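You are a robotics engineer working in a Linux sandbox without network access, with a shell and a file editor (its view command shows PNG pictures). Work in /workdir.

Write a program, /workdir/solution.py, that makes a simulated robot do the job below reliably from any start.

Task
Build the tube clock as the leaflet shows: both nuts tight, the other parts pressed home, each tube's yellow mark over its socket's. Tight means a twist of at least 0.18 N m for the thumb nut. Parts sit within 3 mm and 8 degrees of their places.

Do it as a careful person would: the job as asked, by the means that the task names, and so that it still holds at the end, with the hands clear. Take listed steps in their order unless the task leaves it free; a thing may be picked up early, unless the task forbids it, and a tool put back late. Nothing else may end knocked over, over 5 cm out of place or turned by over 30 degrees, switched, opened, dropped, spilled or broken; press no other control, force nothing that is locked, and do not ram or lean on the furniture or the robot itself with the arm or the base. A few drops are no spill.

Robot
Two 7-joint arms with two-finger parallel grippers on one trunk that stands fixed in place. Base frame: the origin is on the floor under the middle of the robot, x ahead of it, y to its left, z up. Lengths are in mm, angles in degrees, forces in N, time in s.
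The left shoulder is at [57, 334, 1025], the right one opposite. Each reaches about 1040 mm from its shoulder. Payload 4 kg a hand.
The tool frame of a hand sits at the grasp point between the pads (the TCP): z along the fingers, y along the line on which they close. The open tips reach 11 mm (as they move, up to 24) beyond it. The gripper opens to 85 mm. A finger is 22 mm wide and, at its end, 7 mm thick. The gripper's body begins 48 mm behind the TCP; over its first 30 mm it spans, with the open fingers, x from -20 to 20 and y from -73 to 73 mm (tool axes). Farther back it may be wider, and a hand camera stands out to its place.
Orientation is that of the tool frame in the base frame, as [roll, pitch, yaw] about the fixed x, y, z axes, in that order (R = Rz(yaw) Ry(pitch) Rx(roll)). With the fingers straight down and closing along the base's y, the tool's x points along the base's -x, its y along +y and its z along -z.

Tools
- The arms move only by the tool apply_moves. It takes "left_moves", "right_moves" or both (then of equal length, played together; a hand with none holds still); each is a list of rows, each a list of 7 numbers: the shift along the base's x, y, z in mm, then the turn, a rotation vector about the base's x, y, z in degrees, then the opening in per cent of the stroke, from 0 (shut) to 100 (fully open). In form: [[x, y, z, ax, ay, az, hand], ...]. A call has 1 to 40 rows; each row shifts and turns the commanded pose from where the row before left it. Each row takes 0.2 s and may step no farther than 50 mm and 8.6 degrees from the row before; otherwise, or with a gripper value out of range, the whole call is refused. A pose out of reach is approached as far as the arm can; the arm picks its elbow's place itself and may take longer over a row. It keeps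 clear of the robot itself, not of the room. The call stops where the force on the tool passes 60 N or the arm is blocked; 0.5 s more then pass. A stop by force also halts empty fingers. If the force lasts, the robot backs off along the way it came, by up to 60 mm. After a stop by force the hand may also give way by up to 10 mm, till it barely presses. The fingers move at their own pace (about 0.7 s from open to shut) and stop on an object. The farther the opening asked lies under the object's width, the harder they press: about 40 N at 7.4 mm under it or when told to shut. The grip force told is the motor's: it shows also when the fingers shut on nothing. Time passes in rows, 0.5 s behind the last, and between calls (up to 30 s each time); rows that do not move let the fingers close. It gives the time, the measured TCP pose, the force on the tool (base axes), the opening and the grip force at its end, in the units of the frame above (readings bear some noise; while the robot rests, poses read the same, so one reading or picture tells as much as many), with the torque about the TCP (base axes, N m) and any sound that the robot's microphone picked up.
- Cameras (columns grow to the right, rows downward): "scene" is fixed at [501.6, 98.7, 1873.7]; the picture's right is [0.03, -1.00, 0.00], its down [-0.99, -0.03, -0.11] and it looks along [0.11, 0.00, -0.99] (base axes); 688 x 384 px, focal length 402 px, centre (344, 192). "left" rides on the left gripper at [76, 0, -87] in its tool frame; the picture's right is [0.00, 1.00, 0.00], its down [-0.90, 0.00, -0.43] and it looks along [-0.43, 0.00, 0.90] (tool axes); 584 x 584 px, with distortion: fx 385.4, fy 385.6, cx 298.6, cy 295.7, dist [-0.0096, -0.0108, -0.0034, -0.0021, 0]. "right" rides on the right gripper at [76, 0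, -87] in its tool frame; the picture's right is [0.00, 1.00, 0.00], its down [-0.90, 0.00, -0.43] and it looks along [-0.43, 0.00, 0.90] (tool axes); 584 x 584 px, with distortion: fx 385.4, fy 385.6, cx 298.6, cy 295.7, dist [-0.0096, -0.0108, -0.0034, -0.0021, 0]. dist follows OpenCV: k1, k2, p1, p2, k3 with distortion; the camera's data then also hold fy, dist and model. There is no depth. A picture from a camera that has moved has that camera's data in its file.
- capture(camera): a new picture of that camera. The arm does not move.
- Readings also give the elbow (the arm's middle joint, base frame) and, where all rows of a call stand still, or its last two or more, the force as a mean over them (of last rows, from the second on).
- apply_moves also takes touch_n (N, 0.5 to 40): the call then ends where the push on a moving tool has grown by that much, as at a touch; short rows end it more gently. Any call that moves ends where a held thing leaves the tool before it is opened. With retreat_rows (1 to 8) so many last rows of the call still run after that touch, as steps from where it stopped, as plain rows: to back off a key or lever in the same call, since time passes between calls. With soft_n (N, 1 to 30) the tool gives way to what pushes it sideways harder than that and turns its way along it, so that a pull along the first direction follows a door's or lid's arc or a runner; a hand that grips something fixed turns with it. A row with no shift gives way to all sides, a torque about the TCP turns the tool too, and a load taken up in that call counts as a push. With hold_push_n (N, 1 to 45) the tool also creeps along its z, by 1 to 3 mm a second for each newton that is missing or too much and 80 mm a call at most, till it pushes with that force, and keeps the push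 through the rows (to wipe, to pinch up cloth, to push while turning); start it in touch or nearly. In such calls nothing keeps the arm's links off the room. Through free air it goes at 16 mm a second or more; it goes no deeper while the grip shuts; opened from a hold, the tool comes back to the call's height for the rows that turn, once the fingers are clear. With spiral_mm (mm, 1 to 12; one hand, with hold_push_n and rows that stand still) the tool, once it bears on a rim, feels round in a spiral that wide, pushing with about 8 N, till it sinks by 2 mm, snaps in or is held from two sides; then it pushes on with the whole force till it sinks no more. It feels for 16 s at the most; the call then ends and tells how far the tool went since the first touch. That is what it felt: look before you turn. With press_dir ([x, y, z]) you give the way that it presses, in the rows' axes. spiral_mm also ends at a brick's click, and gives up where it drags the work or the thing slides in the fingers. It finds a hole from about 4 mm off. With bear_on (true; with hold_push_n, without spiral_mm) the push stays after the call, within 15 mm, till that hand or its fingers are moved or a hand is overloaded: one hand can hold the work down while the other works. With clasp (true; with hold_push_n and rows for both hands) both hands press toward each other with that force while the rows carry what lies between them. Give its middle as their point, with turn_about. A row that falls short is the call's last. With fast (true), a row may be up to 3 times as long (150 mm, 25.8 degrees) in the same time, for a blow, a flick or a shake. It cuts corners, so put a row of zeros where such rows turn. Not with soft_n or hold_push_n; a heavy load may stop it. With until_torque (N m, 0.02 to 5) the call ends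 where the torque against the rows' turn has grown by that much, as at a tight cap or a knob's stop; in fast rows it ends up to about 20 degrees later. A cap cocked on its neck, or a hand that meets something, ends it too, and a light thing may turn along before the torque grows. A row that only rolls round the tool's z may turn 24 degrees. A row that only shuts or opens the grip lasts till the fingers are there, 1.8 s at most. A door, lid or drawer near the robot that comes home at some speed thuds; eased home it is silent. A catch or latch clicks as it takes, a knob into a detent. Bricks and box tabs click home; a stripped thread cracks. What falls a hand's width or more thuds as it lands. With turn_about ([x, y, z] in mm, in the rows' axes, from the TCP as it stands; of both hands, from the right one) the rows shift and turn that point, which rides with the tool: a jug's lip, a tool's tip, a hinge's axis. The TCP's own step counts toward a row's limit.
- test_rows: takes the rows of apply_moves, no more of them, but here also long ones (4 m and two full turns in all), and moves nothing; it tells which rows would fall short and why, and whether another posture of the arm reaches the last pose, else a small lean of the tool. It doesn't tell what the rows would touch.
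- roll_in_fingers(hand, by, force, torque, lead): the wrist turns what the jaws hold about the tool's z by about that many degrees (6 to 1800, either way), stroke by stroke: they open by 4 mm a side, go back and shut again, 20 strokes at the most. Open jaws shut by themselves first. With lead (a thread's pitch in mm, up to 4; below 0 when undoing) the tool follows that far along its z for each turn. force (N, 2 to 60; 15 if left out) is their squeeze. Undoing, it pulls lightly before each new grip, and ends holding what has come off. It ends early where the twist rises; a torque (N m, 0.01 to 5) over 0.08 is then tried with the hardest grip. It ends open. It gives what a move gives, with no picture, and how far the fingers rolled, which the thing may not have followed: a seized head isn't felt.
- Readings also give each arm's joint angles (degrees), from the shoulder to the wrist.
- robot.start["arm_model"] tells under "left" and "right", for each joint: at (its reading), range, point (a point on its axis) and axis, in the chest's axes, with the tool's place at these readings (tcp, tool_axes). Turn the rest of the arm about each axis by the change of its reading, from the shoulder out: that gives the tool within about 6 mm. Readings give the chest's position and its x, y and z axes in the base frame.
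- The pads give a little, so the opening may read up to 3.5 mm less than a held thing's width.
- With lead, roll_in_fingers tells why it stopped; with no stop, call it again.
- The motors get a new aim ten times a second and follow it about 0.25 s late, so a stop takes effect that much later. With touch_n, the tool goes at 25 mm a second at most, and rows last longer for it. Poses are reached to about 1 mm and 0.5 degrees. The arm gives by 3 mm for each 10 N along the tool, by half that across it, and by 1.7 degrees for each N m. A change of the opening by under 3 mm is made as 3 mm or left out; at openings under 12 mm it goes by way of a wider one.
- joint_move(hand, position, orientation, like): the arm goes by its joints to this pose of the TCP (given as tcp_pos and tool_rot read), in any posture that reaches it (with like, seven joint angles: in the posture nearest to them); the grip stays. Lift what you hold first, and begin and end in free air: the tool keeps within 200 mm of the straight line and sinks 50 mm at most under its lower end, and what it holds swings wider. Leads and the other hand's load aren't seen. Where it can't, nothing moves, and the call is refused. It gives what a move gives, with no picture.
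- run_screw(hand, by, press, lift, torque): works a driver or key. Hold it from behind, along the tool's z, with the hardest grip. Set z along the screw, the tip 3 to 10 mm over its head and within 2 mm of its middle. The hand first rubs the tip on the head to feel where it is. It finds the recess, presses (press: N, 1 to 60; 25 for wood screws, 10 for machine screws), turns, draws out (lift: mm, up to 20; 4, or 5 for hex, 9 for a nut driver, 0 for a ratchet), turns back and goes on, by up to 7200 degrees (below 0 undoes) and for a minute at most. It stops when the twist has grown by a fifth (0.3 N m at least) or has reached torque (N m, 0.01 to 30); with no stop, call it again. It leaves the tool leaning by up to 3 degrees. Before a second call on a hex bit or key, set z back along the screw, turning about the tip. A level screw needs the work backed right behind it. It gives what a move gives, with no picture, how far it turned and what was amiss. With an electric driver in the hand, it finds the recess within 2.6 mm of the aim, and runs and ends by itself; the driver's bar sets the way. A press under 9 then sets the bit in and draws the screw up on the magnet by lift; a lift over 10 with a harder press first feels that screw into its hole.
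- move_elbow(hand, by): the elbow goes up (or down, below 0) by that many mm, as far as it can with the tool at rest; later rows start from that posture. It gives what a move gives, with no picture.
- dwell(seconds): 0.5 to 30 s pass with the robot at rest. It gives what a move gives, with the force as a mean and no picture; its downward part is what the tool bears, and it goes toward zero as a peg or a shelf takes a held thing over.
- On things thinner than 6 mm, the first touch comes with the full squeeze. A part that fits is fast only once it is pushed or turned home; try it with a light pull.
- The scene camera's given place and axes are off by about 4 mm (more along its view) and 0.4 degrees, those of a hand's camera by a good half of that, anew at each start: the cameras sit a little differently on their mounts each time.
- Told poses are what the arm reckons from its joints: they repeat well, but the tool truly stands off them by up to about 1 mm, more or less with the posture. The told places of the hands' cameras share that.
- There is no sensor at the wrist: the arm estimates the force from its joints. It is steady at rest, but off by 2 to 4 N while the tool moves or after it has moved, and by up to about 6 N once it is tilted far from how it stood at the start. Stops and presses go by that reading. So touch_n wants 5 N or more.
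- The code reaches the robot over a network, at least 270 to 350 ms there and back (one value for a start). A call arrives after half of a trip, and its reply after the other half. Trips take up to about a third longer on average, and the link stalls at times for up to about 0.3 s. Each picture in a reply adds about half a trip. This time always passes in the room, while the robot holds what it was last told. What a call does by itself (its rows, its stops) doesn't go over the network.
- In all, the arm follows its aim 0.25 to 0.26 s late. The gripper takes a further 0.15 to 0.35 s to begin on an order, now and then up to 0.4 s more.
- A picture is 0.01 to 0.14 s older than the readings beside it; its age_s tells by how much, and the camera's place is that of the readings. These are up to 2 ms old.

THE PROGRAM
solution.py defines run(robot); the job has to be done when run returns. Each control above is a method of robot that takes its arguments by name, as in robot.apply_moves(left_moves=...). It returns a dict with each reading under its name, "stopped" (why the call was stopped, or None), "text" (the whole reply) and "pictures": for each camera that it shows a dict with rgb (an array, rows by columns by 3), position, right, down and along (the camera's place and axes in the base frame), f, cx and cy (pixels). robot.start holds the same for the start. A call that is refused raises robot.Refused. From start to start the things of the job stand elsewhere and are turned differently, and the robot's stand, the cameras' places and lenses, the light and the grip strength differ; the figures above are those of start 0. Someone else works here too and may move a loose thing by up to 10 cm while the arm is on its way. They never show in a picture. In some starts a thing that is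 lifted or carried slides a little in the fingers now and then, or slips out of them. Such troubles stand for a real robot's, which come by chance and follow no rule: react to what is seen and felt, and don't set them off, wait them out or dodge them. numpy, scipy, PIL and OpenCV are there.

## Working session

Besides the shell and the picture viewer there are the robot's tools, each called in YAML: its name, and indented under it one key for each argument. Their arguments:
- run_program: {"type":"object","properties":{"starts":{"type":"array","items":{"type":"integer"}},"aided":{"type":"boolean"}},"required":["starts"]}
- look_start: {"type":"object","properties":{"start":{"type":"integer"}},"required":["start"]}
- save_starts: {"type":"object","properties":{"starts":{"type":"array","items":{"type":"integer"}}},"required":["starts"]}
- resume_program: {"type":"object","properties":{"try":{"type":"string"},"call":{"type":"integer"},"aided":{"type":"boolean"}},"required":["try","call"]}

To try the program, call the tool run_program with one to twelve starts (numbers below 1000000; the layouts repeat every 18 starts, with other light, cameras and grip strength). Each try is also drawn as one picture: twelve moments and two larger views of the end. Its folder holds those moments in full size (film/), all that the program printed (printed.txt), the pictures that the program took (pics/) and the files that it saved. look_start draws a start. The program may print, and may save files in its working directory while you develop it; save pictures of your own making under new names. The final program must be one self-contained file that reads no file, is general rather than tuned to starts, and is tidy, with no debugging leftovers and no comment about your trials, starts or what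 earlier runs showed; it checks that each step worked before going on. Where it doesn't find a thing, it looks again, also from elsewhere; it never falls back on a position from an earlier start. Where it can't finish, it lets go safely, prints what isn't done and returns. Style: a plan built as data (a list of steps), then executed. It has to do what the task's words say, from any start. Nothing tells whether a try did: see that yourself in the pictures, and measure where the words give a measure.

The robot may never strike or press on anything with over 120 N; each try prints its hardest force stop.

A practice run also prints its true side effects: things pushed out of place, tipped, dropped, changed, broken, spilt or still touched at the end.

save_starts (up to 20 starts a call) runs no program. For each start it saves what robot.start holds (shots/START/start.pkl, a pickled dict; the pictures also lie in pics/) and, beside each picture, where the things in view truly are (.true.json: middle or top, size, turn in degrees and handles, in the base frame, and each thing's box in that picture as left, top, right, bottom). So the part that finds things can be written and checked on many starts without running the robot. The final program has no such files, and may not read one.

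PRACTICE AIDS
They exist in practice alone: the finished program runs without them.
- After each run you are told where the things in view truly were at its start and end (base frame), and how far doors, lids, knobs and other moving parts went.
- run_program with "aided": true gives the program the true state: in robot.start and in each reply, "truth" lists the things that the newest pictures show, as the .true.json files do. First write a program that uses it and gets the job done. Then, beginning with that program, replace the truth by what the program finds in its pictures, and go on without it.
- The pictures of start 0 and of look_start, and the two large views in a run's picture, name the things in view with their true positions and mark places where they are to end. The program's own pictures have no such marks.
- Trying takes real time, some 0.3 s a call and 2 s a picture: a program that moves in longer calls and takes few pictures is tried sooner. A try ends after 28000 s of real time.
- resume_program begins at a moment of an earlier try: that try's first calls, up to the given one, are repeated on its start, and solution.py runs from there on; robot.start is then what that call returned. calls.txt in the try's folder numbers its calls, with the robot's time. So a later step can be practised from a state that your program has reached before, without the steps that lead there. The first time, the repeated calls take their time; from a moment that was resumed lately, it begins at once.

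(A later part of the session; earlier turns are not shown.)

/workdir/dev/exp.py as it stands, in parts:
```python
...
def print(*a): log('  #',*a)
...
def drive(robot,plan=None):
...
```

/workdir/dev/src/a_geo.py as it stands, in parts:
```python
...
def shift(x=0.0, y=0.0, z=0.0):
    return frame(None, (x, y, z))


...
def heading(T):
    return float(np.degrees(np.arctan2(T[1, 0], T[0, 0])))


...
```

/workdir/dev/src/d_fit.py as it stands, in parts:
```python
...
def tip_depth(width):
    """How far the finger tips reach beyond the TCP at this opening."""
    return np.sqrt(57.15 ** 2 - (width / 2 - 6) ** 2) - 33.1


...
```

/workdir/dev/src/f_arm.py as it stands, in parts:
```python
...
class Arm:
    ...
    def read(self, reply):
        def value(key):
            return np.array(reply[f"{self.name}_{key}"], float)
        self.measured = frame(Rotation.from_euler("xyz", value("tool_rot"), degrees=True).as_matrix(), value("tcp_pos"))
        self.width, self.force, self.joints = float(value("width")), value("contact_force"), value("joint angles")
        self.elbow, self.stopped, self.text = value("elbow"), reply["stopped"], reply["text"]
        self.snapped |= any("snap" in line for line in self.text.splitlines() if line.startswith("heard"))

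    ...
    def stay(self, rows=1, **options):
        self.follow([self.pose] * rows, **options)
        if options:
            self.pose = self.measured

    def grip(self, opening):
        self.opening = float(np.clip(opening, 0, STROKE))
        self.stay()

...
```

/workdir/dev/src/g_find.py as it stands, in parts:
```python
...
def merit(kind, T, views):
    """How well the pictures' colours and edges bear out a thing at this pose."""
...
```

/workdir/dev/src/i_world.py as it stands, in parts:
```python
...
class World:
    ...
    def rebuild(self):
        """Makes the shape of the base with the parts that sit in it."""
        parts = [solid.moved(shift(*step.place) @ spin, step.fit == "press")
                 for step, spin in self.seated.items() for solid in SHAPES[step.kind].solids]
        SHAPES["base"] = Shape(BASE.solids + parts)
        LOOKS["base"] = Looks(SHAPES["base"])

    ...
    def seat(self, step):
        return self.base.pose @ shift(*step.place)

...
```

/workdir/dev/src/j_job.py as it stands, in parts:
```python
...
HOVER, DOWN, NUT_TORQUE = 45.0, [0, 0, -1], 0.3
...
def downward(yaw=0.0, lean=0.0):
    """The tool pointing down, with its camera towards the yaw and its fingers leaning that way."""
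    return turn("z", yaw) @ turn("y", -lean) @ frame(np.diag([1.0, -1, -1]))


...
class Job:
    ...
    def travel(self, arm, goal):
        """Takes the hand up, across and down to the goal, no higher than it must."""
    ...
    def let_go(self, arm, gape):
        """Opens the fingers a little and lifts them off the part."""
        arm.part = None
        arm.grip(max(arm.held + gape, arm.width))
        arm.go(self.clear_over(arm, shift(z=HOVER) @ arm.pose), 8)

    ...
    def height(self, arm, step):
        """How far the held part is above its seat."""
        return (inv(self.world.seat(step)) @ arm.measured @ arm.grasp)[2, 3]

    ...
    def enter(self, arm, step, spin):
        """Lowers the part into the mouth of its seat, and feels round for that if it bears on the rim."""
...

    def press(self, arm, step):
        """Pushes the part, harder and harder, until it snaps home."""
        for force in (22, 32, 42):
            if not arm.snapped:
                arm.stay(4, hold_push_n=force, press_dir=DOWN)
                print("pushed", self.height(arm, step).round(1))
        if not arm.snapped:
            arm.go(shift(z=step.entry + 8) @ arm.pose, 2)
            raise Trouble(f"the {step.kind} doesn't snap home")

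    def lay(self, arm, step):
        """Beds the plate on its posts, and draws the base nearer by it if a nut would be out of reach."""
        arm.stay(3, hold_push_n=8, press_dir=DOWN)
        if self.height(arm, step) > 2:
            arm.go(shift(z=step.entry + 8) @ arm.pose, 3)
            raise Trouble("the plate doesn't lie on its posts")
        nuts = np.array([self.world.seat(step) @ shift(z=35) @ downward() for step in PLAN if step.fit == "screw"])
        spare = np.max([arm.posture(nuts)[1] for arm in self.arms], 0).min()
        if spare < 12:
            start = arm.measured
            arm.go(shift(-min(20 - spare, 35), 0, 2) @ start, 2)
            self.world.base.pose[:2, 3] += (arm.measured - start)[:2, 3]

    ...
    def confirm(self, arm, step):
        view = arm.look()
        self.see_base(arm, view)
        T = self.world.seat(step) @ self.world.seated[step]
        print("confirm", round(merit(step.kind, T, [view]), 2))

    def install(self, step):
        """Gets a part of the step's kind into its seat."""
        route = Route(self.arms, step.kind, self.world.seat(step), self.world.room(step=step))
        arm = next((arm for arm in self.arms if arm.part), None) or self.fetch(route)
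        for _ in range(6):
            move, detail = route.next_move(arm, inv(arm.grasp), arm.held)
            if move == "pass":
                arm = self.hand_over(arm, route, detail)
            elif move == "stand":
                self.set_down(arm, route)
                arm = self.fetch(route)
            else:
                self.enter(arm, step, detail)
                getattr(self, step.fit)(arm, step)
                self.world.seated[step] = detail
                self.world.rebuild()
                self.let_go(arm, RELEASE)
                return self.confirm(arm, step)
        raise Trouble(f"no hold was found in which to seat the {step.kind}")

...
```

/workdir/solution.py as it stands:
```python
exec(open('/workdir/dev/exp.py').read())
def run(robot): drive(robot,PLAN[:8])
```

View /workdir/runs/016_start14/film.png

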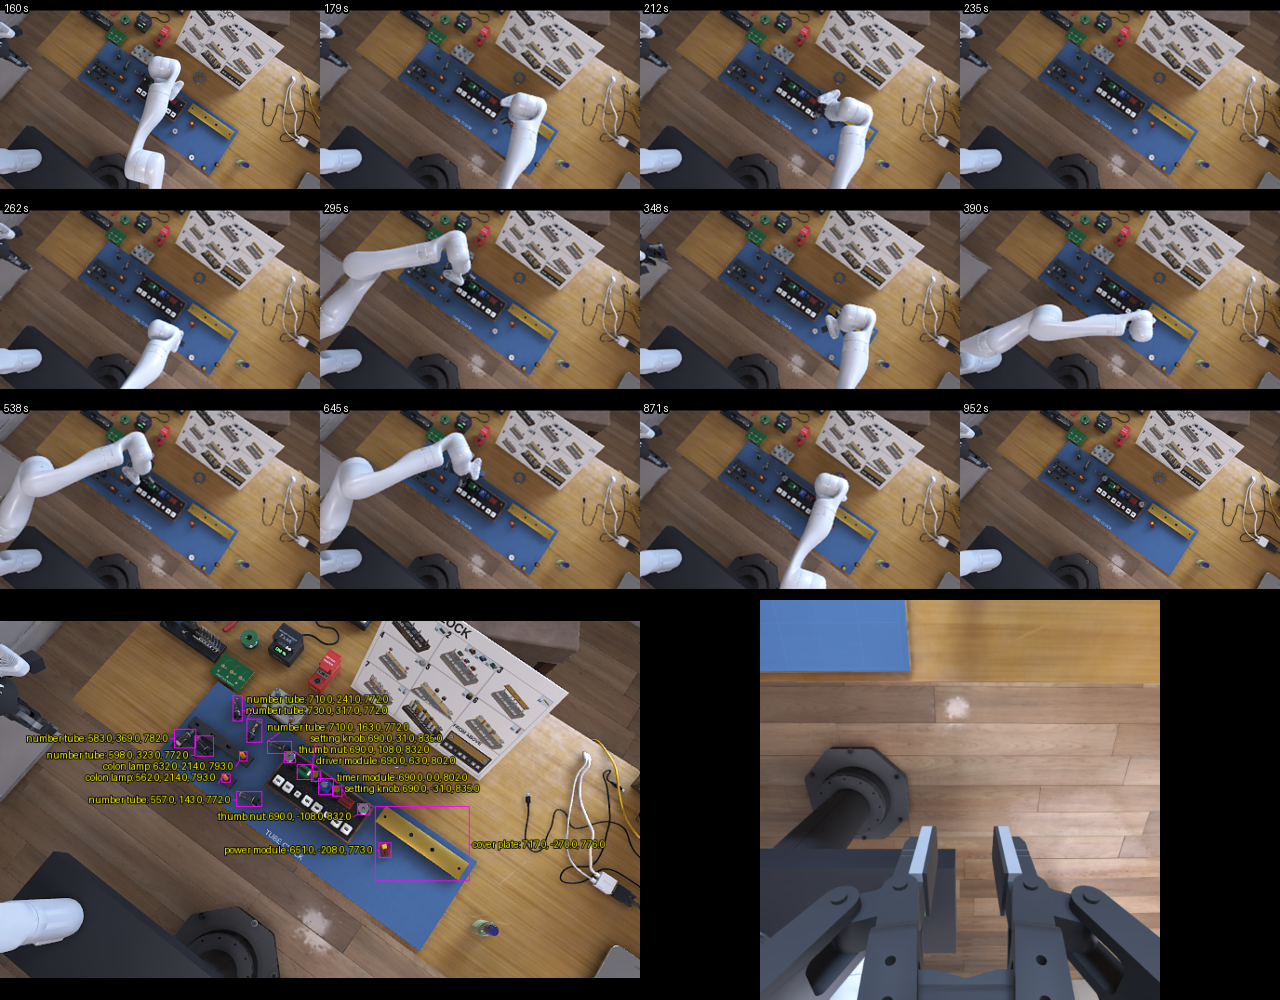

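```bash
cd /workdir; python - <<'E'
f='dev/src/j_job.py'; s=open(f).read()
a=s.index('    def press(self'); b=s.index('    def lay(self')
s=s[:a]+'''    def press(self, arm, step):
        """Pushes the part until it snaps home: first as it is held, then on its top with the shut fingers."""
        if not arm.snapped:
            arm.stay(4, hold_push_n=32, press_dir=DOWN)
            print("pushed", self.height(arm, step).round(1))
        if not arm.snapped:
            self.let_go(arm, RELEASE)
            arm.grip(0)
            top = self.world.seat(step) @ shift(z=SHAPES[step.kind].corners[:, 2].max() + tip_depth(0))
            tool = shift(*top[:3, 3]) @ downward(heading(arm.pose))
            self.travel(arm, shift(z=step.entry + 4) @ tool)
            arm.go(tool, 1, touch_n=7)
            arm.stay(4, hold_push_n=36, press_dir=DOWN)

'''+s[b:]
s=s.replace('''                self.enter(arm, step, detail)
                getattr(self, step.fit)(arm, step)
                self.world.seated[step] = detail
                self.world.rebuild()
''','''                self.enter(arm, step, detail)
                self.world.seated[step] = detail
                self.world.rebuild()
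                getattr(self, step.fit)(arm, step)
''')
s=s.replace('''        arm.grip(max(arm.held + gape, arm.width))''','''        arm.grip(max(arm.held + gape, arm.width) if arm.width > 2 else 0)''')
s=s.replace('''print("confirm", round(merit(step.kind, T, [view]), 2))''','''print("confirm", round(merit(step.kind, T, [view]), 2), arm.snapped)''')
open(f,'w').write(s)
open('solution.py','w').write("exec(open('/workdir/dev/exp.py').read())\ndef run(robot): drive(robot)\n")
E
rm -f states/*
```

```text
(no output)
```

run_program:
  starts: [0,1,2,4,5,6,7,9,11,12,16,17]
  aided: true

```text
start 0: the program ran to its end; ended at 1403 s after 434 calls; force stops 0; side effects: none; picture: runs/017_start0/film.png
truly, at the start (base frame, mm): cover plate middle [717.0, -220.0, 776.0], turned -90.0 degrees; driver module middle [610.0, -171.0, 770.0], turned -132.0 degrees; timer module middle [796.0, -26.0, 757.0], turned 5.0 degrees; power module middle [535.0, -155.0, 773.0], turned 156.0 degrees; thumb nut middle [544.0, -87.0, 769.0], turned 25.0 degrees; setting knob middle [532.0, -237.0, 770.0], turned 96.0 degrees; colon lamp middle [562.0, 264.0, 793.0], turned -90.0 degrees; thumb nut middle [660.0, -343.0, 769.0], turned 175.0 degrees; setting knob middle [593.0, -112.0, 770.0], turned 140.0 degrees; colon lamp middle [632.0, 264.0, 793.0], turned -90.0 degrees; number tube middle [554.0, 184.0, 772.0], turned -118.0 degrees; number tube middle [674.0, 384.0, 772.0], turned -175.0 degrees; number tube middle [733.0, 382.0, 772.0], turned -148.0 degrees; number tube middle [749.0, 223.0, 772.0], turned 175.0 degrees; number tube middle [632.0, 529.0, 760.0], turned 58.0 degrees; number tube middle [791.0, 179.0, 766.0], turned -3.0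 degrees
truly, at the end (base frame, mm): cover plate middle [689.0, 51.0, 822.0], turned -90.0 degrees; thumb nut middle [689.0, 159.0, 832.0], turned -135.0 degrees; setting knob middle [689.0, 20.0, 835.0], turned 96.0 degrees; thumb nut middle [689.0, -57.0, 832.0], turned 58.0 degrees; setting knob middle [689.0, 82.0, 835.0], turned 52.0 degrees; number tube middle [632.0, 153.0, 829.0], turned -90.0 degrees; number tube middle [632.0, 65.0, 829.0], turned -90.0 degrees; number tube middle [632.0, 36.0, 829.0], turned -89.0 degrees; number tube middle [749.0, 223.0, 772.0], turned 175.0 degrees; number tube middle [632.0, 124.0, 829.0], turned -86.0 degrees; number tube middle [791.0, 179.0, 766.0], turned -3.0 degrees; rechargeable battery middle [788.0, 229.0, 778.0], turned 95.0 degrees; rechargeable battery middle [787.0, 265.0, 778.0], turned 58.0 degrees; rechargeable battery middle [787.0, 301.0, 778.0], turned 21.0 degrees; rechargeable battery middle [823.0, 229.0, 778.0], turned -16.0 degrees; rechargeable battery middle [823.0, 265.0, 778.0], turned -53.0 degrees
truly, parts that move: blue press top turns from 0 (shut) to 20 (open) degrees: 0 at the start, 0 to 0 on the way, 0 at the end
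tube 5 FAILED Trouble("the tube 5 couldn't be fitted") real 2722

start 1: the program ran to its end; ended at 1609 s after 475 calls; force stops 0; side effects: nx colon2 is still touched; nx tube6 is still touched; picture: runs/017_start1/film.png
truly, at the start (base frame, mm): cover plate middle [667.0, -320.0, 776.0], turned -90.0 degrees; driver module middle [510.0, -372.0, 770.0], turned -93.0 degrees; timer module middle [522.0, -251.0, 769.0], turned -93.0 degrees; power module middle [547.0, -469.0, 769.0], turned -126.0 degrees; thumb nut middle [503.0, -129.0, 769.0], turned -89.0 degrees; setting knob middle [568.0, -326.0, 770.0], turned 87.0 degrees; colon lamp middle [512.0, 164.0, 793.0], turned -90.0 degrees; thumb nut middle [496.0, -49.0, 769.0], turned -153.0 degrees; setting knob middle [457.0, -429.0, 770.0], turned -117.0 degrees; colon lamp middle [582.0, 164.0, 793.0], turned -90.0 degrees; number tube middle [682.0, 143.0, 772.0], turned -144.0 degrees; number tube middle [640.0, 208.0, 772.0], turned -135.0 degrees; number tube middle [515.0, 4.0, 772.0], turned 98.0 degrees; number tube middle [628.0, 282.0, 772.0], turned -57.0 degrees; number tube middle [520.0, 86.0, 772.0], turned -158.0 degrees; number tube middle [679.0, 275.0, 772.0], turned -91.0 degrees
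truly, at the end (base frame, mm): cover plate middle [641.0, -49.0, 822.0], turned -91.0 degrees; driver module middle [641.0, 14.0, 802.0], turned -91.0 degrees; timer module middle [640.0, -49.0, 802.0], turned -91.0 degrees; thumb nut middle [642.0, 59.0, 832.0], turned 107.0 degrees; setting knob middle [640.0, -80.0, 835.0], turned -164.0 degrees; colon lamp middle [583.0, -92.0, 821.0], turned -39.0 degrees; thumb nut middle [639.0, -157.0, 832.0], turned -121.0 degrees; setting knob middle [641.0, -18.0, 835.0], turned 7.0 degrees; colon lamp middle [584.0, -4.0, 821.0], turned -55.0 degrees; number tube middle [684.0, 141.0, 772.0], turned -62.0 degrees; number tube middle [585.0, 55.0, 829.0], turned -94.0 degrees; number tube middle [514.0, 4.0, 772.0], turned 179.0 degrees; number tube middle [627.0, 281.0, 772.0], turned -139.0 degrees; number tube middle [521.0, 85.0, 772.0], turned -76.0 degrees; number tube middle [581.0, 18.0, 837.0], turned 37.0 degrees; clock base middle [613.0, -48.0, 799.0], turned -91.0 degrees
truly, parts that move: blue press top turns from 0 (shut) to 20 (open) degrees: 0 at the start, 0 to 0 on the way, 0 at the end
tube 2 FAILED Trouble("the tube 2 couldn't be fitted") real 3537

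start 2: the program ran to its end; ended at 1302 s after 398 calls; force stops 0; side effects: none; picture: runs/017_start2/film.png
truly, at the start (base frame, mm): cover plate middle [717.0, -170.0, 776.0], turned -90.0 degrees; driver module middle [541.0, 107.0, 770.0], turned 162.0 degrees; timer module middle [599.0, -142.0, 769.0], turned 137.0 degrees; power module middle [612.0, -292.0, 773.0], turned -23.0 degrees; thumb nut middle [504.0, -71.0, 769.0], turned 109.0 degrees; setting knob middle [659.0, -207.0, 770.0], turned 18.0 degrees; colon lamp middle [562.0, 314.0, 793.0], turned -90.0 degrees; thumb nut middle [567.0, 41.0, 769.0], turned 118.0 degrees; setting knob middle [590.0, -212.0, 770.0], turned -4.0 degrees; colon lamp middle [632.0, 314.0, 793.0], turned -90.0 degrees; number tube middle [732.0, 440.0, 772.0], turned -141.0 degrees; number tube middle [522.0, 490.0, 772.0], turned -57.0 degrees; number tube middle [597.0, 256.0, 772.0], turned -135.0 degrees; number tube middle [663.0, 572.0, 760.0], turned 141.0 degrees; number tube middle [747.0, 296.0, 772.0], turned -34.0 degrees; number tube middle [594.0, 516.0, 770.0], turned 114.0 degrees
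truly, at the end (base frame, mm): cover plate middle [675.0, 120.0, 822.0], turned -87.0 degrees; driver module middle [671.0, 183.0, 802.0], turned -87.0 degrees; timer module middle [675.0, 121.0, 802.0], turned -87.0 degrees; power module middle [678.0, 58.0, 805.0], turned -87.0 degrees; thumb nut middle [681.0, 13.0, 832.0], turned -28.0 degrees; setting knob middle [677.0, 90.0, 835.0], turned -52.0 degrees; colon lamp middle [620.0, 73.0, 821.0], turned 132.0 degrees; thumb nut middle [669.0, 228.0, 832.0], turned 179.0 degrees; setting knob middle [673.0, 151.0, 835.0], turned 103.0 degrees; colon lamp middle [616.0, 161.0, 821.0], turned 35.0 degrees; number tube middle [732.0, 440.0, 772.0], turned -141.0 degrees; number tube middle [522.0, 490.0, 772.0], turned -57.0 degrees; number tube middle [597.0, 271.0, 772.0], turned 55.0 degrees; number tube middle [663.0, 572.0, 760.0], turned 141.0 degrees; number tube middle [747.0, 296.0, 772.0], turned -34.0 degrees; number tube middle [637.0, 211.0, 828.0], turned 12.0 degrees
tube 1 FAILED Trouble("the tube 1 couldn't be fitted") real 2841

start 4: the program ran to its end; ended at 198 s after 79 calls; force stops 0; side effects: none; picture: runs/017_start4/film.png
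truly, at the start (base frame, mm): cover plate middle [667.0, -270.0, 776.0], turned -90.0 degrees; driver module middle [490.0, -19.0, 770.0], turned -77.0 degrees; timer module middle [469.0, -190.0, 769.0], turned -66.0 degrees; power module middle [475.0, -142.0, 773.0], turned -83.0 degrees; thumb nut middle [462.0, 73.0, 769.0], turned -18.0 degrees; setting knob middle [560.0, -226.0, 770.0], turned -90.0 degrees; colon lamp middle [512.0, 214.0, 793.0], turned -90.0 degrees; thumb nut middle [502.0, -367.0, 769.0], turned 109.0 degrees; setting knob middle [453.0, -357.0, 770.0], turned -66.0 degrees; colon lamp middle [582.0, 214.0, 793.0], turned -90.0 degrees; number tube middle [547.0, 365.0, 772.0], turned -10.0 degrees; number tube middle [661.0, 161.0, 772.0], turned -115.0 degrees; number tube middle [810.0, -27.0, 760.0], turned 159.0 degrees; number tube middle [660.0, 379.0, 772.0], turned -49.0 degrees; number tube middle [513.0, 131.0, 772.0], turned 57.0 degrees; number tube middle [461.0, 321.0, 771.0], turned -61.0 degrees
truly, at the end (base frame, mm): cover plate middle [667.0, -270.0, 776.0], turned -90.0 degrees; driver module middle [490.0, -19.0, 770.0], turned -77.0 degrees; timer module middle [469.0, -190.0, 769.0], turned -66.0 degrees; power module middle [475.0, -142.0, 773.0], turned -83.0 degrees; thumb nut middle [462.0, 73.0, 769.0], turned -18.0 degrees; setting knob middle [560.0, -226.0, 770.0], turned -90.0 degrees; colon lamp middle [512.0, 214.0, 793.0], turned -90.0 degrees; thumb nut middle [502.0, -367.0, 769.0], turned 109.0 degrees; setting knob middle [453.0, -357.0, 770.0], turned -66.0 degrees; number tube middle [547.0, 365.0, 772.0], turned -10.0 degrees; number tube middle [661.0, 161.0, 772.0], turned -115.0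 degrees; number tube middle [810.0, -27.0, 760.0], turned 159.0 degrees; number tube middle [660.0, 379.0, 772.0], turned -49.0 degrees; number tube middle [513.0, 131.0, 772.0], turned 57.0 degrees; number tube middle [461.0, 321.0, 771.0], turned -61.0 degrees; project board middle [582.0, 0.0, 762.0], turned -90.0 degrees
truly, parts that move: blue press top turns from 0 (shut) to 20 (open) degrees: 0 at the start, 0 to 0 on the way, 0 at the end
driver module FAILED Trouble("the driver module couldn't be fitted") real 590

start 5: the program ran to its end; ended at 1648 s after 503 calls; force stops 0; side effects: nx tube1 is still touched; picture: runs/017_start5/film.png
truly, at the start (base frame, mm): cover plate middle [767.0, -220.0, 776.0], turned -90.0 degrees; driver module middle [583.0, -3.0, 770.0], turned 46.0 degrees; timer module middle [674.0, -140.0, 769.0], turned -106.0 degrees; power module middle [655.0, -384.0, 759.0], turned 25.0 degrees; thumb nut middle [560.0, -274.0, 769.0], turned -137.0 degrees; setting knob middle [636.0, -261.0, 770.0], turned 139.0 degrees; colon lamp middle [612.0, 264.0, 793.0], turned -90.0 degrees; thumb nut middle [574.0, -155.0, 769.0], turned 25.0 degrees; setting knob middle [626.0, -187.0, 770.0], turned 70.0 degrees; colon lamp middle [682.0, 264.0, 793.0], turned -90.0 degrees; number tube middle [790.0, 305.0, 772.0], turned -149.0 degrees; number tube middle [715.0, 296.0, 772.0], turned 3.0 degrees; number tube middle [822.0, 196.0, 767.0], turned -8.0 degrees; number tube middle [740.0, 238.0, 772.0], turned 5.0 degrees; number tube middle [584.0, 136.0, 772.0], turned -105.0 degrees; number tube middle [809.0, 476.0, 766.0], turned 39.0 degrees
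truly, at the end (base frame, mm): cover plate middle [721.0, 57.0, 822.0], turned -96.0 degrees; driver module middle [727.0, 121.0, 802.0], turned -96.0 degrees; timer module middle [721.0, 58.0, 802.0], turned -96.0 degrees; power module middle [714.0, -5.0, 805.0], turned -96.0 degrees; thumb nut middle [709.0, -49.0, 832.0], turned 41.0 degrees; setting knob middle [724.0, 89.0, 835.0], turned -78.0 degrees; colon lamp middle [669.0, 108.0, 821.0], turned 159.0 degrees; thumb nut middle [732.0, 165.0, 832.0], turned -76.0 degrees; setting knob middle [717.0, 27.0, 835.0], turned -124.0 degrees; colon lamp middle [659.0, 20.0, 821.0], turned 144.0 degrees; number tube middle [671.0, 132.0, 843.0], turned -92.0 degrees; number tube middle [716.0, 296.0, 772.0], turned 3.0 degrees; number tube middle [825.0, 194.0, 766.0], turned -18.0 degrees; number tube middle [741.0, 238.0, 772.0], turned 5.0 degrees; number tube middle [675.0, 166.0, 829.0], turned -96.0 degrees; number tube middle [809.0, 477.0, 766.0], turned 36.0 degrees
truly, parts that move: blue press top turns from 0 (shut) to 20 (open) degrees: 0 at the start, 0 to 0 on the way, 0 at the end
tube 2 FAILED Trouble("the tube 2 couldn't be fitted") real 3620

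start 6: the program crashed; ended at 43 s after 25 calls; force stops 0; side effects: none; picture: runs/017_start6/film.png
truly, at the start (base frame, mm): cover plate middle [717.0, -220.0, 776.0], turned -90.0 degrees; driver module middle [756.0, 90.0, 770.0], turned 37.0 degrees; timer module middle [759.0, -2.0, 769.0], turned 38.0 degrees; power module middle [633.0, -357.0, 773.0], turned -67.0 degrees; thumb nut middle [528.0, 28.0, 769.0], turned -67.0 degrees; setting knob middle [525.0, -73.0, 770.0], turned 165.0 degrees; colon lamp middle [562.0, 264.0, 793.0], turned -90.0 degrees; thumb nut middle [505.0, -194.0, 769.0], turned 4.0 degrees; setting knob middle [589.0, -112.0, 770.0], turned -102.0 degrees; colon lamp middle [632.0, 264.0, 793.0], turned -90.0 degrees; number tube middle [594.0, 375.0, 772.0], turned -170.0 degrees; number tube middle [731.0, 275.0, 772.0], turned -128.0 degrees; number tube middle [512.0, 384.0, 772.0], turned -171.0 degrees; number tube middle [708.0, 352.0, 772.0], turned 74.0 degrees; number tube middle [575.0, 145.0, 772.0], turned -22.0 degrees; number tube middle [668.0, 340.0, 772.0], turned -163.0 degrees
truly, at the end (base frame, mm): cover plate middle [717.0, -220.0, 776.0], turned -90.0 degrees; timer module middle [759.0, -2.0, 769.0], turned 38.0 degrees; power module middle [633.0, -357.0, 773.0], turned -67.0 degrees; thumb nut middle [528.0, 28.0, 769.0], turned -67.0 degrees; setting knob middle [525.0, -73.0, 770.0], turned 165.0 degrees; colon lamp middle [562.0, 264.0, 793.0], turned -90.0 degrees; thumb nut middle [505.0, -194.0, 769.0], turned 4.0 degrees; setting knob middle [589.0, -112.0, 770.0], turned -102.0 degrees; colon lamp middle [632.0, 264.0, 793.0], turned -90.0 degrees;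 number tube middle [731.0, 275.0, 772.0], turned -128.0 degrees; number tube middle [708.0, 352.0, 772.0], turned 74.0 degrees; number tube middle [575.0, 145.0, 772.0], turned -22.0 degrees; number tube middle [668.0, 340.0, 772.0], turned -163.0 degrees; clock base middle [662.0, 50.0, 799.0], turned -90.0 degrees; project board middle [632.0, 50.0, 762.0], turned -90.0 degrees; rechargeable battery middle [787.0, 229.0, 778.0], turned 95.0 degrees
truly, parts that move: blue press top turns from 0 (shut) to 20 (open) degrees: 0 at the start, 0 to 0 on the way, 0 at the end
Traceback (most recent call last):
  File "/workdir/dev/src/f_arm.py", line 50, in call
    self.read(getattr(self.robot, control)(**arguments))
              ~~~~~~~~~~~~~~~~~~~~~~~~~~~~^^^^^^^^^^^^^
  File "<string>", line 13, in f
Refused: it found no way there; nothing moved

The above exception was the direct cause of the following exception:

Traceback (most recent call last):
  File "solution.py", line 2, in run
    def run(robot): drive(robot)
                    ~~~~~^^^^^^^
  File "<string>", line 80, in drive
  File "<string>", line 75, in begin
  File "/workdir/dev/src/j_job.py", line 87, in survey
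    self.travel(arm, shift(*(x, y, 1060) - (tool @ MOUNT)[:3, 3]) @ tool)
    ~~~~~~~~~~~^^^^^^^^^^^^^^^^^^^^^^^^^^^^^^^^^^^^^^^^^^^^^^^^^^^^^^^^^^
  File "/workdir/dev/src/j_job.py", line 52, in travel
    self.swing(arm, arm.within_reach(raised(goal, max(level + 70, 980))))
    ~~~~~~~~~~^^^^^^^^^^^^^^^^^^^^^^^^^^^^^^^^^^^^^^^^^^^^^^^^^^^^^^^^^^^
  File "/workdir/dev/src/j_job.py", line 59, in swing
    arm.command("joint_move", position=goal[:3, 3].tolist(), like=arm.posture(goal)[0].tolist(),
    ~~~~~~~~~~~^^^^^^^^^^^^^^^^^^^^^^^^^^^^^^^^^^^^^^^^^^^^^^^^^^^^^^^^^^^^^^^^^^^^^^^^^^^^^^^^^
  File "/workdir/dev/src/f_arm.py", line 131, in command
    self.call(control, hand=self.name, **arguments)
    ~~~~~~~~~^^^^^^^^^^^^^^^^^^^^^^^^^^^^^^^^^^^^^^
  File "/workdir/dev/src/f_arm.py", line 52, in call
    raise Trouble(f"the {self.name} arm refused a move: {refusal}") from refusal
<run_path>.Trouble: the left arm refused a move: it found no way there; nothing moved

start 7: the program ran to its end; ended at 165 s after 76 calls; force stops 0; side effects: none; picture: runs/017_start7/film.png
truly, at the start (base frame, mm): cover plate middle [767.0, -220.0, 776.0], turned -90.0 degrees; driver module middle [604.0, -69.0, 770.0], turned -153.0 degrees; timer module middle [578.0, -293.0, 769.0], turned 57.0 degrees; power module middle [625.0, -382.0, 760.0], turned 114.0 degrees; thumb nut middle [613.0, 12.0, 769.0], turned 83.0 degrees; setting knob middle [625.0, -241.0, 770.0], turned -124.0 degrees; colon lamp middle [612.0, 264.0, 793.0], turned -90.0 degrees; thumb nut middle [705.0, -123.0, 769.0], turned -136.0 degrees; setting knob middle [698.0, -343.0, 770.0], turned 94.0 degrees; colon lamp middle [682.0, 264.0, 793.0], turned -90.0 degrees;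 number tube middle [751.0, 364.0, 772.0], turned -137.0 degrees; number tube middle [855.0, 163.0, 760.0], turned -138.0 degrees; number tube middle [617.0, 74.0, 772.0], turned -94.0 degrees; number tube middle [775.0, 240.0, 772.0], turned -6.0 degrees; number tube middle [566.0, 163.0, 772.0], turned 13.0 degrees; number tube middle [585.0, 218.0, 772.0], turned 13.0 degrees
truly, at the end (base frame, mm): cover plate middle [767.0, -220.0, 776.0], turned -90.0 degrees; driver module middle [738.0, 113.0, 802.0], turned -90.0 degrees; timer module middle [738.0, 50.0, 802.0], turned -90.0 degrees; power module middle [625.0, -382.0, 760.0], turned 114.0 degrees; thumb nut middle [613.0, 12.0, 769.0], turned 83.0 degrees; setting knob middle [625.0, -241.0, 770.0], turned -124.0 degrees; colon lamp middle [612.0, 264.0, 793.0], turned -90.0 degrees; thumb nut middle [705.0, -123.0, 769.0], turned -136.0 degrees; setting knob middle [698.0, -343.0, 770.0], turned 94.0 degrees; colon lamp middle [682.0, 264.0, 793.0], turned -90.0 degrees; number tube middle [751.0, 364.0, 772.0], turned -137.0 degrees; number tube middle [855.0, 163.0, 760.0], turned -138.0 degrees; number tube middle [617.0, 74.0, 772.0], turned -94.0 degrees; number tube middle [775.0, 240.0, 772.0], turned -6.0 degrees; number tube middle [566.0, 163.0, 772.0], turned 13.0 degrees; number tube middle [585.0, 218.0, 772.0], turned 13.0 degrees
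power module FAILED Trouble("the power module couldn't be fitted") real 652

start 9: the program ran to its end; ended at 1976 s after 695 calls; force stops 0; side effects: nx tube4 is still touched; nx tube5 is still touched; picture: runs/017_start9/film.png
truly, at the start (base frame, mm): cover plate middle [717.0, -170.0, 776.0], turned -90.0 degrees; driver module middle [531.0, 11.0, 770.0], turned 160.0 degrees; timer module middle [609.0, -330.0, 757.0], turned -168.0 degrees; power module middle [653.0, -276.0, 773.0], turned -18.0 degrees; thumb nut middle [557.0, 159.0, 769.0], turned -138.0 degrees; setting knob middle [596.0, -283.0, 770.0], turned 86.0 degrees; colon lamp middle [562.0, 314.0, 793.0], turned -90.0 degrees; thumb nut middle [511.0, -159.0, 769.0], turned -18.0 degrees; setting knob middle [544.0, -218.0, 770.0], turned -158.0 degrees; colon lamp middle [632.0, 314.0, 793.0], turned -90.0 degrees; number tube middle [598.0, 405.0, 772.0], turned -88.0 degrees; number tube middle [703.0, 351.0, 772.0], turned 120.0 degrees; number tube middle [668.0, 383.0, 772.0], turned -31.0 degrees; number tube middle [723.0, 304.0, 772.0], turned 1.0 degrees; number tube middle [568.0, 115.0, 772.0], turned 131.0 degrees; number tube middle [551.0, 269.0, 772.0], turned -150.0 degrees
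truly, at the end (base frame, mm): cover plate middle [688.0, 99.0, 822.0], turned -90.0 degrees; driver module middle [688.0, 163.0, 802.0], turned -90.0 degrees; power module middle [688.0, 37.0, 805.0], turned -89.0 degrees; thumb nut middle [688.0, -8.0, 832.0], turned -72.0 degrees; setting knob middle [688.0, 69.0, 835.0], turned -2.0 degrees; colon lamp middle [631.0, 144.0, 821.0], turned -97.0 degrees; thumb nut middle [688.0, 208.0, 832.0], turned 116.0 degrees; setting knob middle [688.0, 131.0, 835.0], turned -162.0 degrees; colon lamp middle [631.0, 56.0, 821.0], turned -78.0 degrees; number tube middle [600.0, 405.0, 772.0], turned -6.0 degrees; number tube middle [631.0, 173.0, 829.0], turned -87.0 degrees; number tube middle [631.0, 202.0, 829.0], turned -91.0 degrees; number tube middle [631.0, 114.0, 829.0], turned -86.0 degrees; number tube middle [637.0, 89.0, 838.0], turned -44.0 degrees; number tube middle [582.0, 204.0, 772.0], turned -23.0 degrees; clock base middle [661.0, 100.0, 799.0], turned -90.0 degrees
tube 4 FAILED Trouble("the tube 4 couldn't be fitted") real 3945

start 11: the program ran to its end; ended at 1196 s after 340 calls; force stops 0; side effects: none; picture: runs/017_start11/film.png
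truly, at the start (base frame, mm): cover plate middle [667.0, -170.0, 776.0], turned -90.0 degrees; driver module middle [516.0, -244.0, 770.0], turned 175.0 degrees; timer module middle [609.0, -307.0, 769.0], turned -39.0 degrees; power module middle [543.0, -345.0, 760.0], turned 152.0 degrees; thumb nut middle [574.0, -68.0, 769.0], turned 57.0 degrees; setting knob middle [582.0, -191.0, 770.0], turned -34.0 degrees; colon lamp middle [512.0, 314.0, 793.0], turned -90.0 degrees; thumb nut middle [493.0, -7.0, 769.0], turned 104.0 degrees; setting knob middle [598.0, -242.0, 770.0], turned 9.0 degrees; colon lamp middle [582.0, 314.0, 793.0], turned -90.0 degrees; number tube middle [667.0, 485.0, 772.0], turned -109.0 degrees; number tube middle [680.0, 333.0, 772.0], turned -118.0 degrees; number tube middle [476.0, 409.0, 772.0], turned 174.0 degrees; number tube middle [484.0, 160.0, 772.0], turned -16.0 degrees; number tube middle [536.0, 544.0, 762.0], turned -3.0 degrees; number tube middle [665.0, 431.0, 772.0], turned -15.0 degrees
truly, at the end (base frame, mm): cover plate middle [639.0, 101.0, 822.0], turned -90.0 degrees; driver module middle [639.0, 163.0, 802.0], turned -90.0 degrees; timer module middle [639.0, 100.0, 802.0], turned -90.0 degrees; power module middle [639.0, 37.0, 805.0], turned -90.0 degrees; thumb nut middle [639.0, 208.0, 832.0], turned -141.0 degrees; setting knob middle [639.0, 131.0, 835.0], turned 155.0 degrees; colon lamp middle [582.0, 56.0, 821.0], turned -72.0 degrees; thumb nut middle [640.0, -8.0, 832.0], turned 118.0 degrees; setting knob middle [639.0, 69.0, 835.0], turned -152.0 degrees; colon lamp middle [582.0, 144.0, 821.0], turned 42.0 degrees; number tube middle [667.0, 485.0, 772.0], turned -109.0 degrees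; number tube middle [680.0, 333.0, 772.0], turned -118.0 degrees; number tube middle [476.0, 409.0, 772.0], turned 174.0 degrees; number tube middle [484.0, 160.0, 772.0], turned -16.0 degrees; number tube middle [537.0, 545.0, 760.0], turned -9.0 degrees; number tube middle [582.0, 202.0, 829.0], turned -91.0 degrees
tube 2 FAILED Trouble("the tube 2 couldn't be fitted") real 2340

start 12: the program ran to its end; ended at 1419 s after 484 calls; force stops 0; side effects: none; picture: runs/017_start12/film.png
truly, at the start (base frame, mm): cover plate middle [717.0, -220.0, 776.0], turned -90.0 degrees; driver module middle [548.0, 180.0, 770.0], turned -121.0 degrees; timer module middle [529.0, -368.0, 764.0], turned -22.0 degrees; power module middle [666.0, -155.0, 773.0], turned -97.0 degrees; thumb nut middle [512.0, 129.0, 769.0], turned -65.0 degrees; setting knob middle [530.0, -264.0, 770.0], turned 83.0 degrees; colon lamp middle [562.0, 264.0, 793.0], turned -90.0 degrees; thumb nut middle [508.0, -132.0, 769.0], turned 144.0 degrees; setting knob middle [571.0, -102.0, 770.0], turned 157.0 degrees; colon lamp middle [632.0, 264.0, 793.0], turned -90.0 degrees; number tube middle [684.0, 395.0, 772.0], turned -79.0 degrees; number tube middle [728.0, 378.0, 772.0], turned -73.0 degrees; number tube middle [505.0, 438.0, 771.0], turned 84.0 degrees; number tube middle [703.0, 239.0, 772.0], turned -42.0 degrees; number tube middle [566.0, 124.0, 772.0], turned -111.0 degrees; number tube middle [641.0, 228.0, 772.0], turned -102.0 degrees
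truly, at the end (base frame, mm): cover plate middle [689.0, 51.0, 822.0], turned -90.0 degrees; timer module middle [689.0, 50.0, 802.0], turned -90.0 degrees; power module middle [689.0, -13.0, 805.0], turned -90.0 degrees; thumb nut middle [689.0, -58.0, 832.0], turned -141.0 degrees; setting knob middle [689.0, 19.0, 835.0], turned 43.0 degrees; colon lamp middle [576.0, 83.0, 768.0], turned 121.0 degrees; thumb nut middle [689.0, 158.0, 832.0], turned -56.0 degrees; setting knob middle [689.0, 81.0, 835.0], turned -24.0 degrees; colon lamp middle [632.0, 6.0, 821.0], turned 129.0 degrees; number tube middle [632.0, 65.0, 829.0], turned -93.0 degrees; number tube middle [632.0, 36.0, 829.0], turned -92.0 degrees; number tube middle [632.0, 124.0, 829.0], turned -90.0 degrees; number tube middle [632.0, -23.0, 829.0], turned -92.0 degrees; number tube middle [632.0, 153.0, 829.0], turned -90.0 degrees; number tube middle [632.0, -52.0, 829.0], turned -93.0 degrees; blue press top middle [631.0, -443.0, 850.0], turned to 0.0 degrees (shut 0.0, open 20.0)
truly, parts that move: blue press top turns from 0 (shut) to 20 (open) degrees: 0 at the start, 0 to 0 on the way, 0 at the end
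ALL real 2704

start 16: the program ran to its end; ended at 2180 s after 695 calls; force stops 0; side effects: nx tube1 broken; nx tube2 is still touched; picture: runs/017_start16/film.png
truly, at the start (base frame, mm): cover plate middle [717.0, -220.0, 776.0], turned -90.0 degrees; driver module middle [573.0, -5.0, 770.0], turned -111.0 degrees; timer module middle [566.0, -140.0, 769.0], turned 84.0 degrees; power module middle [603.0, -327.0, 773.0], turned -52.0 degrees; thumb nut middle [755.0, -69.0, 769.0], turned 20.0 degrees; setting knob middle [666.0, -113.0, 770.0], turned 118.0 degrees; colon lamp middle [562.0, 264.0, 793.0], turned -90.0 degrees; thumb nut middle [507.0, -254.0, 769.0], turned -149.0 degrees; setting knob middle [532.0, -4.0, 770.0], turned 89.0 degrees; colon lamp middle [632.0, 264.0, 793.0], turned -90.0 degrees; number tube middle [529.0, 116.0, 772.0], turned -53.0 degrees; number tube middle [562.0, 160.0, 772.0], turned -64.0 degrees; number tube middle [702.0, 348.0, 772.0], turned -130.0 degrees; number tube middle [717.0, 386.0, 772.0], turned -97.0 degrees; number tube middle [510.0, 284.0, 772.0], turned 106.0 degrees; number tube middle [740.0, 237.0, 772.0], turned -2.0 degrees
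truly, at the end (base frame, mm): cover plate middle [689.0, 52.0, 822.0], turned -90.0 degrees; driver module middle [690.0, 114.0, 802.0], turned -90.0 degrees; timer module middle [690.0, 51.0, 802.0], turned -90.0 degrees; power module middle [689.0, -12.0, 805.0], turned -90.0 degrees; thumb nut middle [689.0, -57.0, 832.0], turned 44.0 degrees; colon lamp middle [633.0, 95.0, 821.0], turned -88.0 degrees; thumb nut middle [690.0, 159.0, 832.0], turned -147.0 degrees; setting knob middle [690.0, 82.0, 835.0], turned -80.0 degrees; number tube middle [7859.0, -4302.0, -59975.0], turned 76.0 degrees; number tube middle [631.0, 41.0, 838.0], turned -57.0 degrees; number tube middle [662.0, 59.0, 802.0], turned -168.0 degrees; number tube middle [633.0, 154.0, 829.0], turned -89.0 degrees; number tube middle [572.0, 136.0, 772.0], turned -131.0 degrees; number tube middle [741.0, 237.0, 772.0], turned -2.0 degrees; clock base middle [663.0, 51.0, 799.0], turned -90.0 degrees; project board middle [632.0, 50.0, 762.0], turned -90.0 degrees
truly, parts that move: blue press top turns from 0 (shut) to 20 (open) degrees: 0 at the start, 0 to 0 on the way, 0 at the end
tube 4 FAILED Trouble("the tube 4 couldn't be fitted") real 4704

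start 17: the program did not end by itself; ended at 23 s after 13 calls; force stops 0; side effects: none; picture: runs/017_start17/film.png
truly, at the start (base frame, mm): cover plate middle [717.0, -220.0, 776.0], turned -90.0 degrees; driver module middle [521.0, -270.0, 770.0], turned 148.0 degrees; timer module middle [633.0, -258.0, 769.0], turned -44.0 degrees; power module middle [670.0, -411.0, 760.0], turned 2.0 degrees; thumb nut middle [567.0, -53.0, 769.0], turned 149.0 degrees; setting knob middle [508.0, -107.0, 770.0], turned -106.0 degrees; colon lamp middle [562.0, 264.0, 793.0], turned -90.0 degrees; thumb nut middle [601.0, -109.0, 769.0], turned 68.0 degrees; setting knob middle [549.0, -4.0, 770.0], turned -13.0 degrees; colon lamp middle [632.0, 264.0, 793.0], turned -90.0 degrees; number tube middle [708.0, 211.0, 772.0], turned -60.0 degrees; number tube middle [519.0, 149.0, 772.0], turned 16.0 degrees; number tube middle [728.0, 341.0, 772.0], turned -23.0 degrees; number tube middle [795.0, 145.0, 760.0], turned -29.0 degrees; number tube middle [518.0, 422.0, 772.0], turned 27.0 degrees; number tube middle [509.0, 0.0, 772.0], turned 19.0 degrees
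truly, at the end (base frame, mm): cover plate middle [717.0, -220.0, 776.0], turned -90.0 degrees; driver module middle [521.0, -270.0, 770.0], turned 148.0 degrees; timer module middle [633.0, -258.0, 769.0], turned -44.0 degrees; power module middle [670.0, -411.0, 760.0], turned 2.0 degrees; thumb nut middle [567.0, -53.0, 769.0], turned 149.0 degrees; setting knob middle [508.0, -107.0, 770.0], turned -106.0 degrees; colon lamp middle [562.0, 264.0, 793.0], turned -90.0 degrees; thumb nut middle [601.0, -109.0, 769.0], turned 68.0 degrees; setting knob middle [549.0, -4.0, 770.0], turned -13.0 degrees; colon lamp middle [632.0, 264.0, 793.0], turned -90.0 degrees; number tube middle [708.0, 211.0, 772.0], turned -60.0 degrees; number tube middle [519.0, 149.0, 772.0], turned 16.0 degrees; number tube middle [728.0, 341.0, 772.0], turned -23.0 degrees; number tube middle [795.0, 145.0, 760.0], turned -29.0 degrees; number tube middle [518.0, 422.0, 772.0], turned 27.0 degrees; number tube middle [509.0, 0.0, 772.0], turned 19.0 degrees
```

```bash
cd /workdir
cat > dev/troubles.sh <<'E'
# troubles.sh RUN: troubles per try
for d in $(ls -d runs/$1_start* | sort -V); do echo "-- $d grip $(grep -oE ' w [0-9.]+ [0-9]{2} ' $d/log.txt | awk '{print $3}' | sort | uniq -c | sort -rn | head -1 | awk '{print $2}')"; awk '/^[0-9]+ /{n=$1} /^  # [a-z ]+( [0-9])?: /{sub(/^  # /,""); if($0==last){c++} else {if(last)printf "%s%s\n",(c?" x" c+1:""),""; printf "  %s %s",n,substr($0,1,90); c=0}; last=$0} END{if(last)print (c?" x" c+1:"")}' $d/log.txt; done
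E
bash dev/troubles.sh 017
```

```text
-- runs/017_start0 grip 40
  399 tube 5: something is in the way of the fingers at the tube x6
-- runs/017_start1 grip 33
  298 tube 2: the tube doesn't go in x4
  426 tube 2: the right arm was stopped on its way: None
  475 tube 2: the tube doesn't go in
-- runs/017_start2 grip 42
  279 tube 1: the tube doesn't go in x5
  396 tube 1: the right arm was stopped on its way: stopped in row 3 (right hand): the held thin
-- runs/017_start4 grip 
  33 driver module: the driver isn't where it was x6
-- runs/017_start5 grip 26
  337 tube 2: the left arm was stopped on its way: None x2
  402 tube 2: the tube doesn't go in x4
-- runs/017_start6 grip 
-- runs/017_start7 grip 25
  75 power module: the power lies where the fingers can't get at it x6
-- runs/017_start9 grip 39
  383 tube 3: the tube doesn't go in x3
  452 tube 4: the tube isn't where it was
  541 tube 4: the tube doesn't go in x5
-- runs/017_start11 grip 28
  234 tube 1: the tube isn't where it was x4
  294 tube 2: the tube isn't where it was x6
-- runs/017_start12 grip 44
  182 knob 1: the knob isn't where it was
-- runs/017_start16 grip 23
  362 tube 2: the tube doesn't go in x3
  450 tube 2: the base isn't where it was
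  497 tube 2: the right arm can't get there
  551 tube 4: the tube isn't where it was
  600 tube 4: the tube doesn't go in x5
-- runs/017_start17 grip 
```

```bash
cd /workdir; cat runs/017_start6/log.txt | tail -8 | cut -c1-330; echo; tail -5 runs/017_start17/log.txt | cut -c1-250; cat runs/017_start17/printed.txt | tail -5; echo; head -60 runs/017_start4/log.txt | grep -v -E '^[0-9]+ apply' | cut -c1-200 | head -20
```

```text
17 apply l [520.8, 389.8, 961.9] F [-0.4, 2.1, 1.6] w 85.1 0 J [128, 102, 25, 54, -13] t 33
19 apply l [521.0, 230.1, 961.9] F [-1.2, 2.2, 0.0] w 85.1 0 J [130, 100, 29, 56, -36] t 35
21 apply l [520.9, 71.0, 962.3] F [-0.9, 0.9, 0.8] w 85.1 0 J [119, 88, 44, 68, -64] t 38
23 apply l [630.6, 71.9, 963.4] F [-1.3, 1.4, -0.2] w 85.1 0 J [90, 65, 76, 95, -62] t 42
    > left hand out of reach, approached as far as the arm can: row 3 (row 3: joint 1 at its end (1 is at the shoulder); short by 4.0 mm and 0.0 degrees)
24 apply l [629.5, 72.7, 973.6] F [0.2, 1.6, 0.6] w 85.1 0 J [94, 65, 72, 93, -61] t 43
    > left hand out of reach, approached as far as the arm can: row 1 (row 1: joint 1 at its end (1 is at the shoulder); short by 23.0 mm and 0.0 degrees)
25 joint_move REFUSED it found no way there; nothing moved

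4 apply r [520.6, -228.6, 960.8] F [-2.5, 0.0, 0.3] w 85.1 0 J [-3, 99, 5, 51, -17] t 13
6 apply r [521.2, -58.7, 960.3] F [0.0, -0.3, 1.8] w 85.1 0 J [-4, 85, 9, 58, -38] t 15
8 apply r [710.5, -60.0, 960.1] F [-1.1, -0.4, 1.5] w 85.1 0 J [-3, 36, 6, 80, -25] t 18
10 apply r [710.8, -228.2, 961.0] F [-1.2, 0.9, 0.9] w 85.1 0 J [-4, 56, 5, 70, -11] t 20
12 apply r [711.0, -399.4, 960.4] F [-0.3, 1.1, 0.4] w 85.1 0 J [-6, 57, 3, 69, 5] t 22

== state 30 driver module
  pick 0.0 left tilt 0 w 24 gape 16.0 flaw 0.0 0s
  locate 32 driver 8 [-0.1 -1.1 -1.7 -0.3  0.1  0.1] 1.03 err [ 0.5 -0.4 -0.3] tilt 0/0 0s
  pick 0.0 left tilt 0 w 24 gape 16.0 flaw 0.0 0s
  locate 34 driver 8 [-0.1  0.1  0.5  0.  -0.  -0.1] 0.3 err [ 0.4 -0.3  0.2] tilt 0/0 0s
  # driver module: the driver isn't where it was
  locate 39 driver 135 [-0.5  1.3  0.   0.   0.2 -0.2] 1.09 err [-0.   1.   0.3] tilt 0/0 0s
  pick 0.0 left tilt 0 w 24 gape 16.0 flaw 0.0 0s
  locate 42 driver 8 [-3.8  0.6 -0.6 -0.  -0.2 -6.4] 0.02 err [-3.8  1.7 -0.3] tilt 0/0 0s
  # driver module: the driver isn't where it was
  locate 47 driver 135 [ 3.8 -0.5  0.5  0.   0.2  6.8] 1.01 err [-0.   1.2  0.1] tilt 0/0 0s
  pick 0.0 left tilt 0 w 24 gape 16.0 flaw 0.0 0s
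  locate 50 driver 8 [-2.9  1.5  0.   3.1 -7.5 -8. ] 0.08 err [-4.   2.3  0.1] tilt 0/8 0s
  # driver module: the driver isn't where it was
  locate 55 driver 135 [ 2.7 -1.7 -0.1 -3.1  7.5  7.6] 1.1 err [-0.3  1.   0. ] tilt 0/0 1s
  pick 0.0 left tilt 0 w 24 gape 16.0 flaw 0.0 0s
  locate 58 driver 8 [  -0.3   -4.8   11.7  109.1   26.4 -118.6] 0.21 err [-7.5 -7.   4.6] tilt 0/86 0s
  # driver module: the driver isn't where it was
  locate 63 driver 135 [   0.6    4.7  -11.8 -109.1  -26.7  118.8] 1.1 err [-0.1  0.9 -0. ] tilt 0/0 0s
  pick 0.0 left tilt 0 w 24 gape 16.0 flaw 0.0 0s
```

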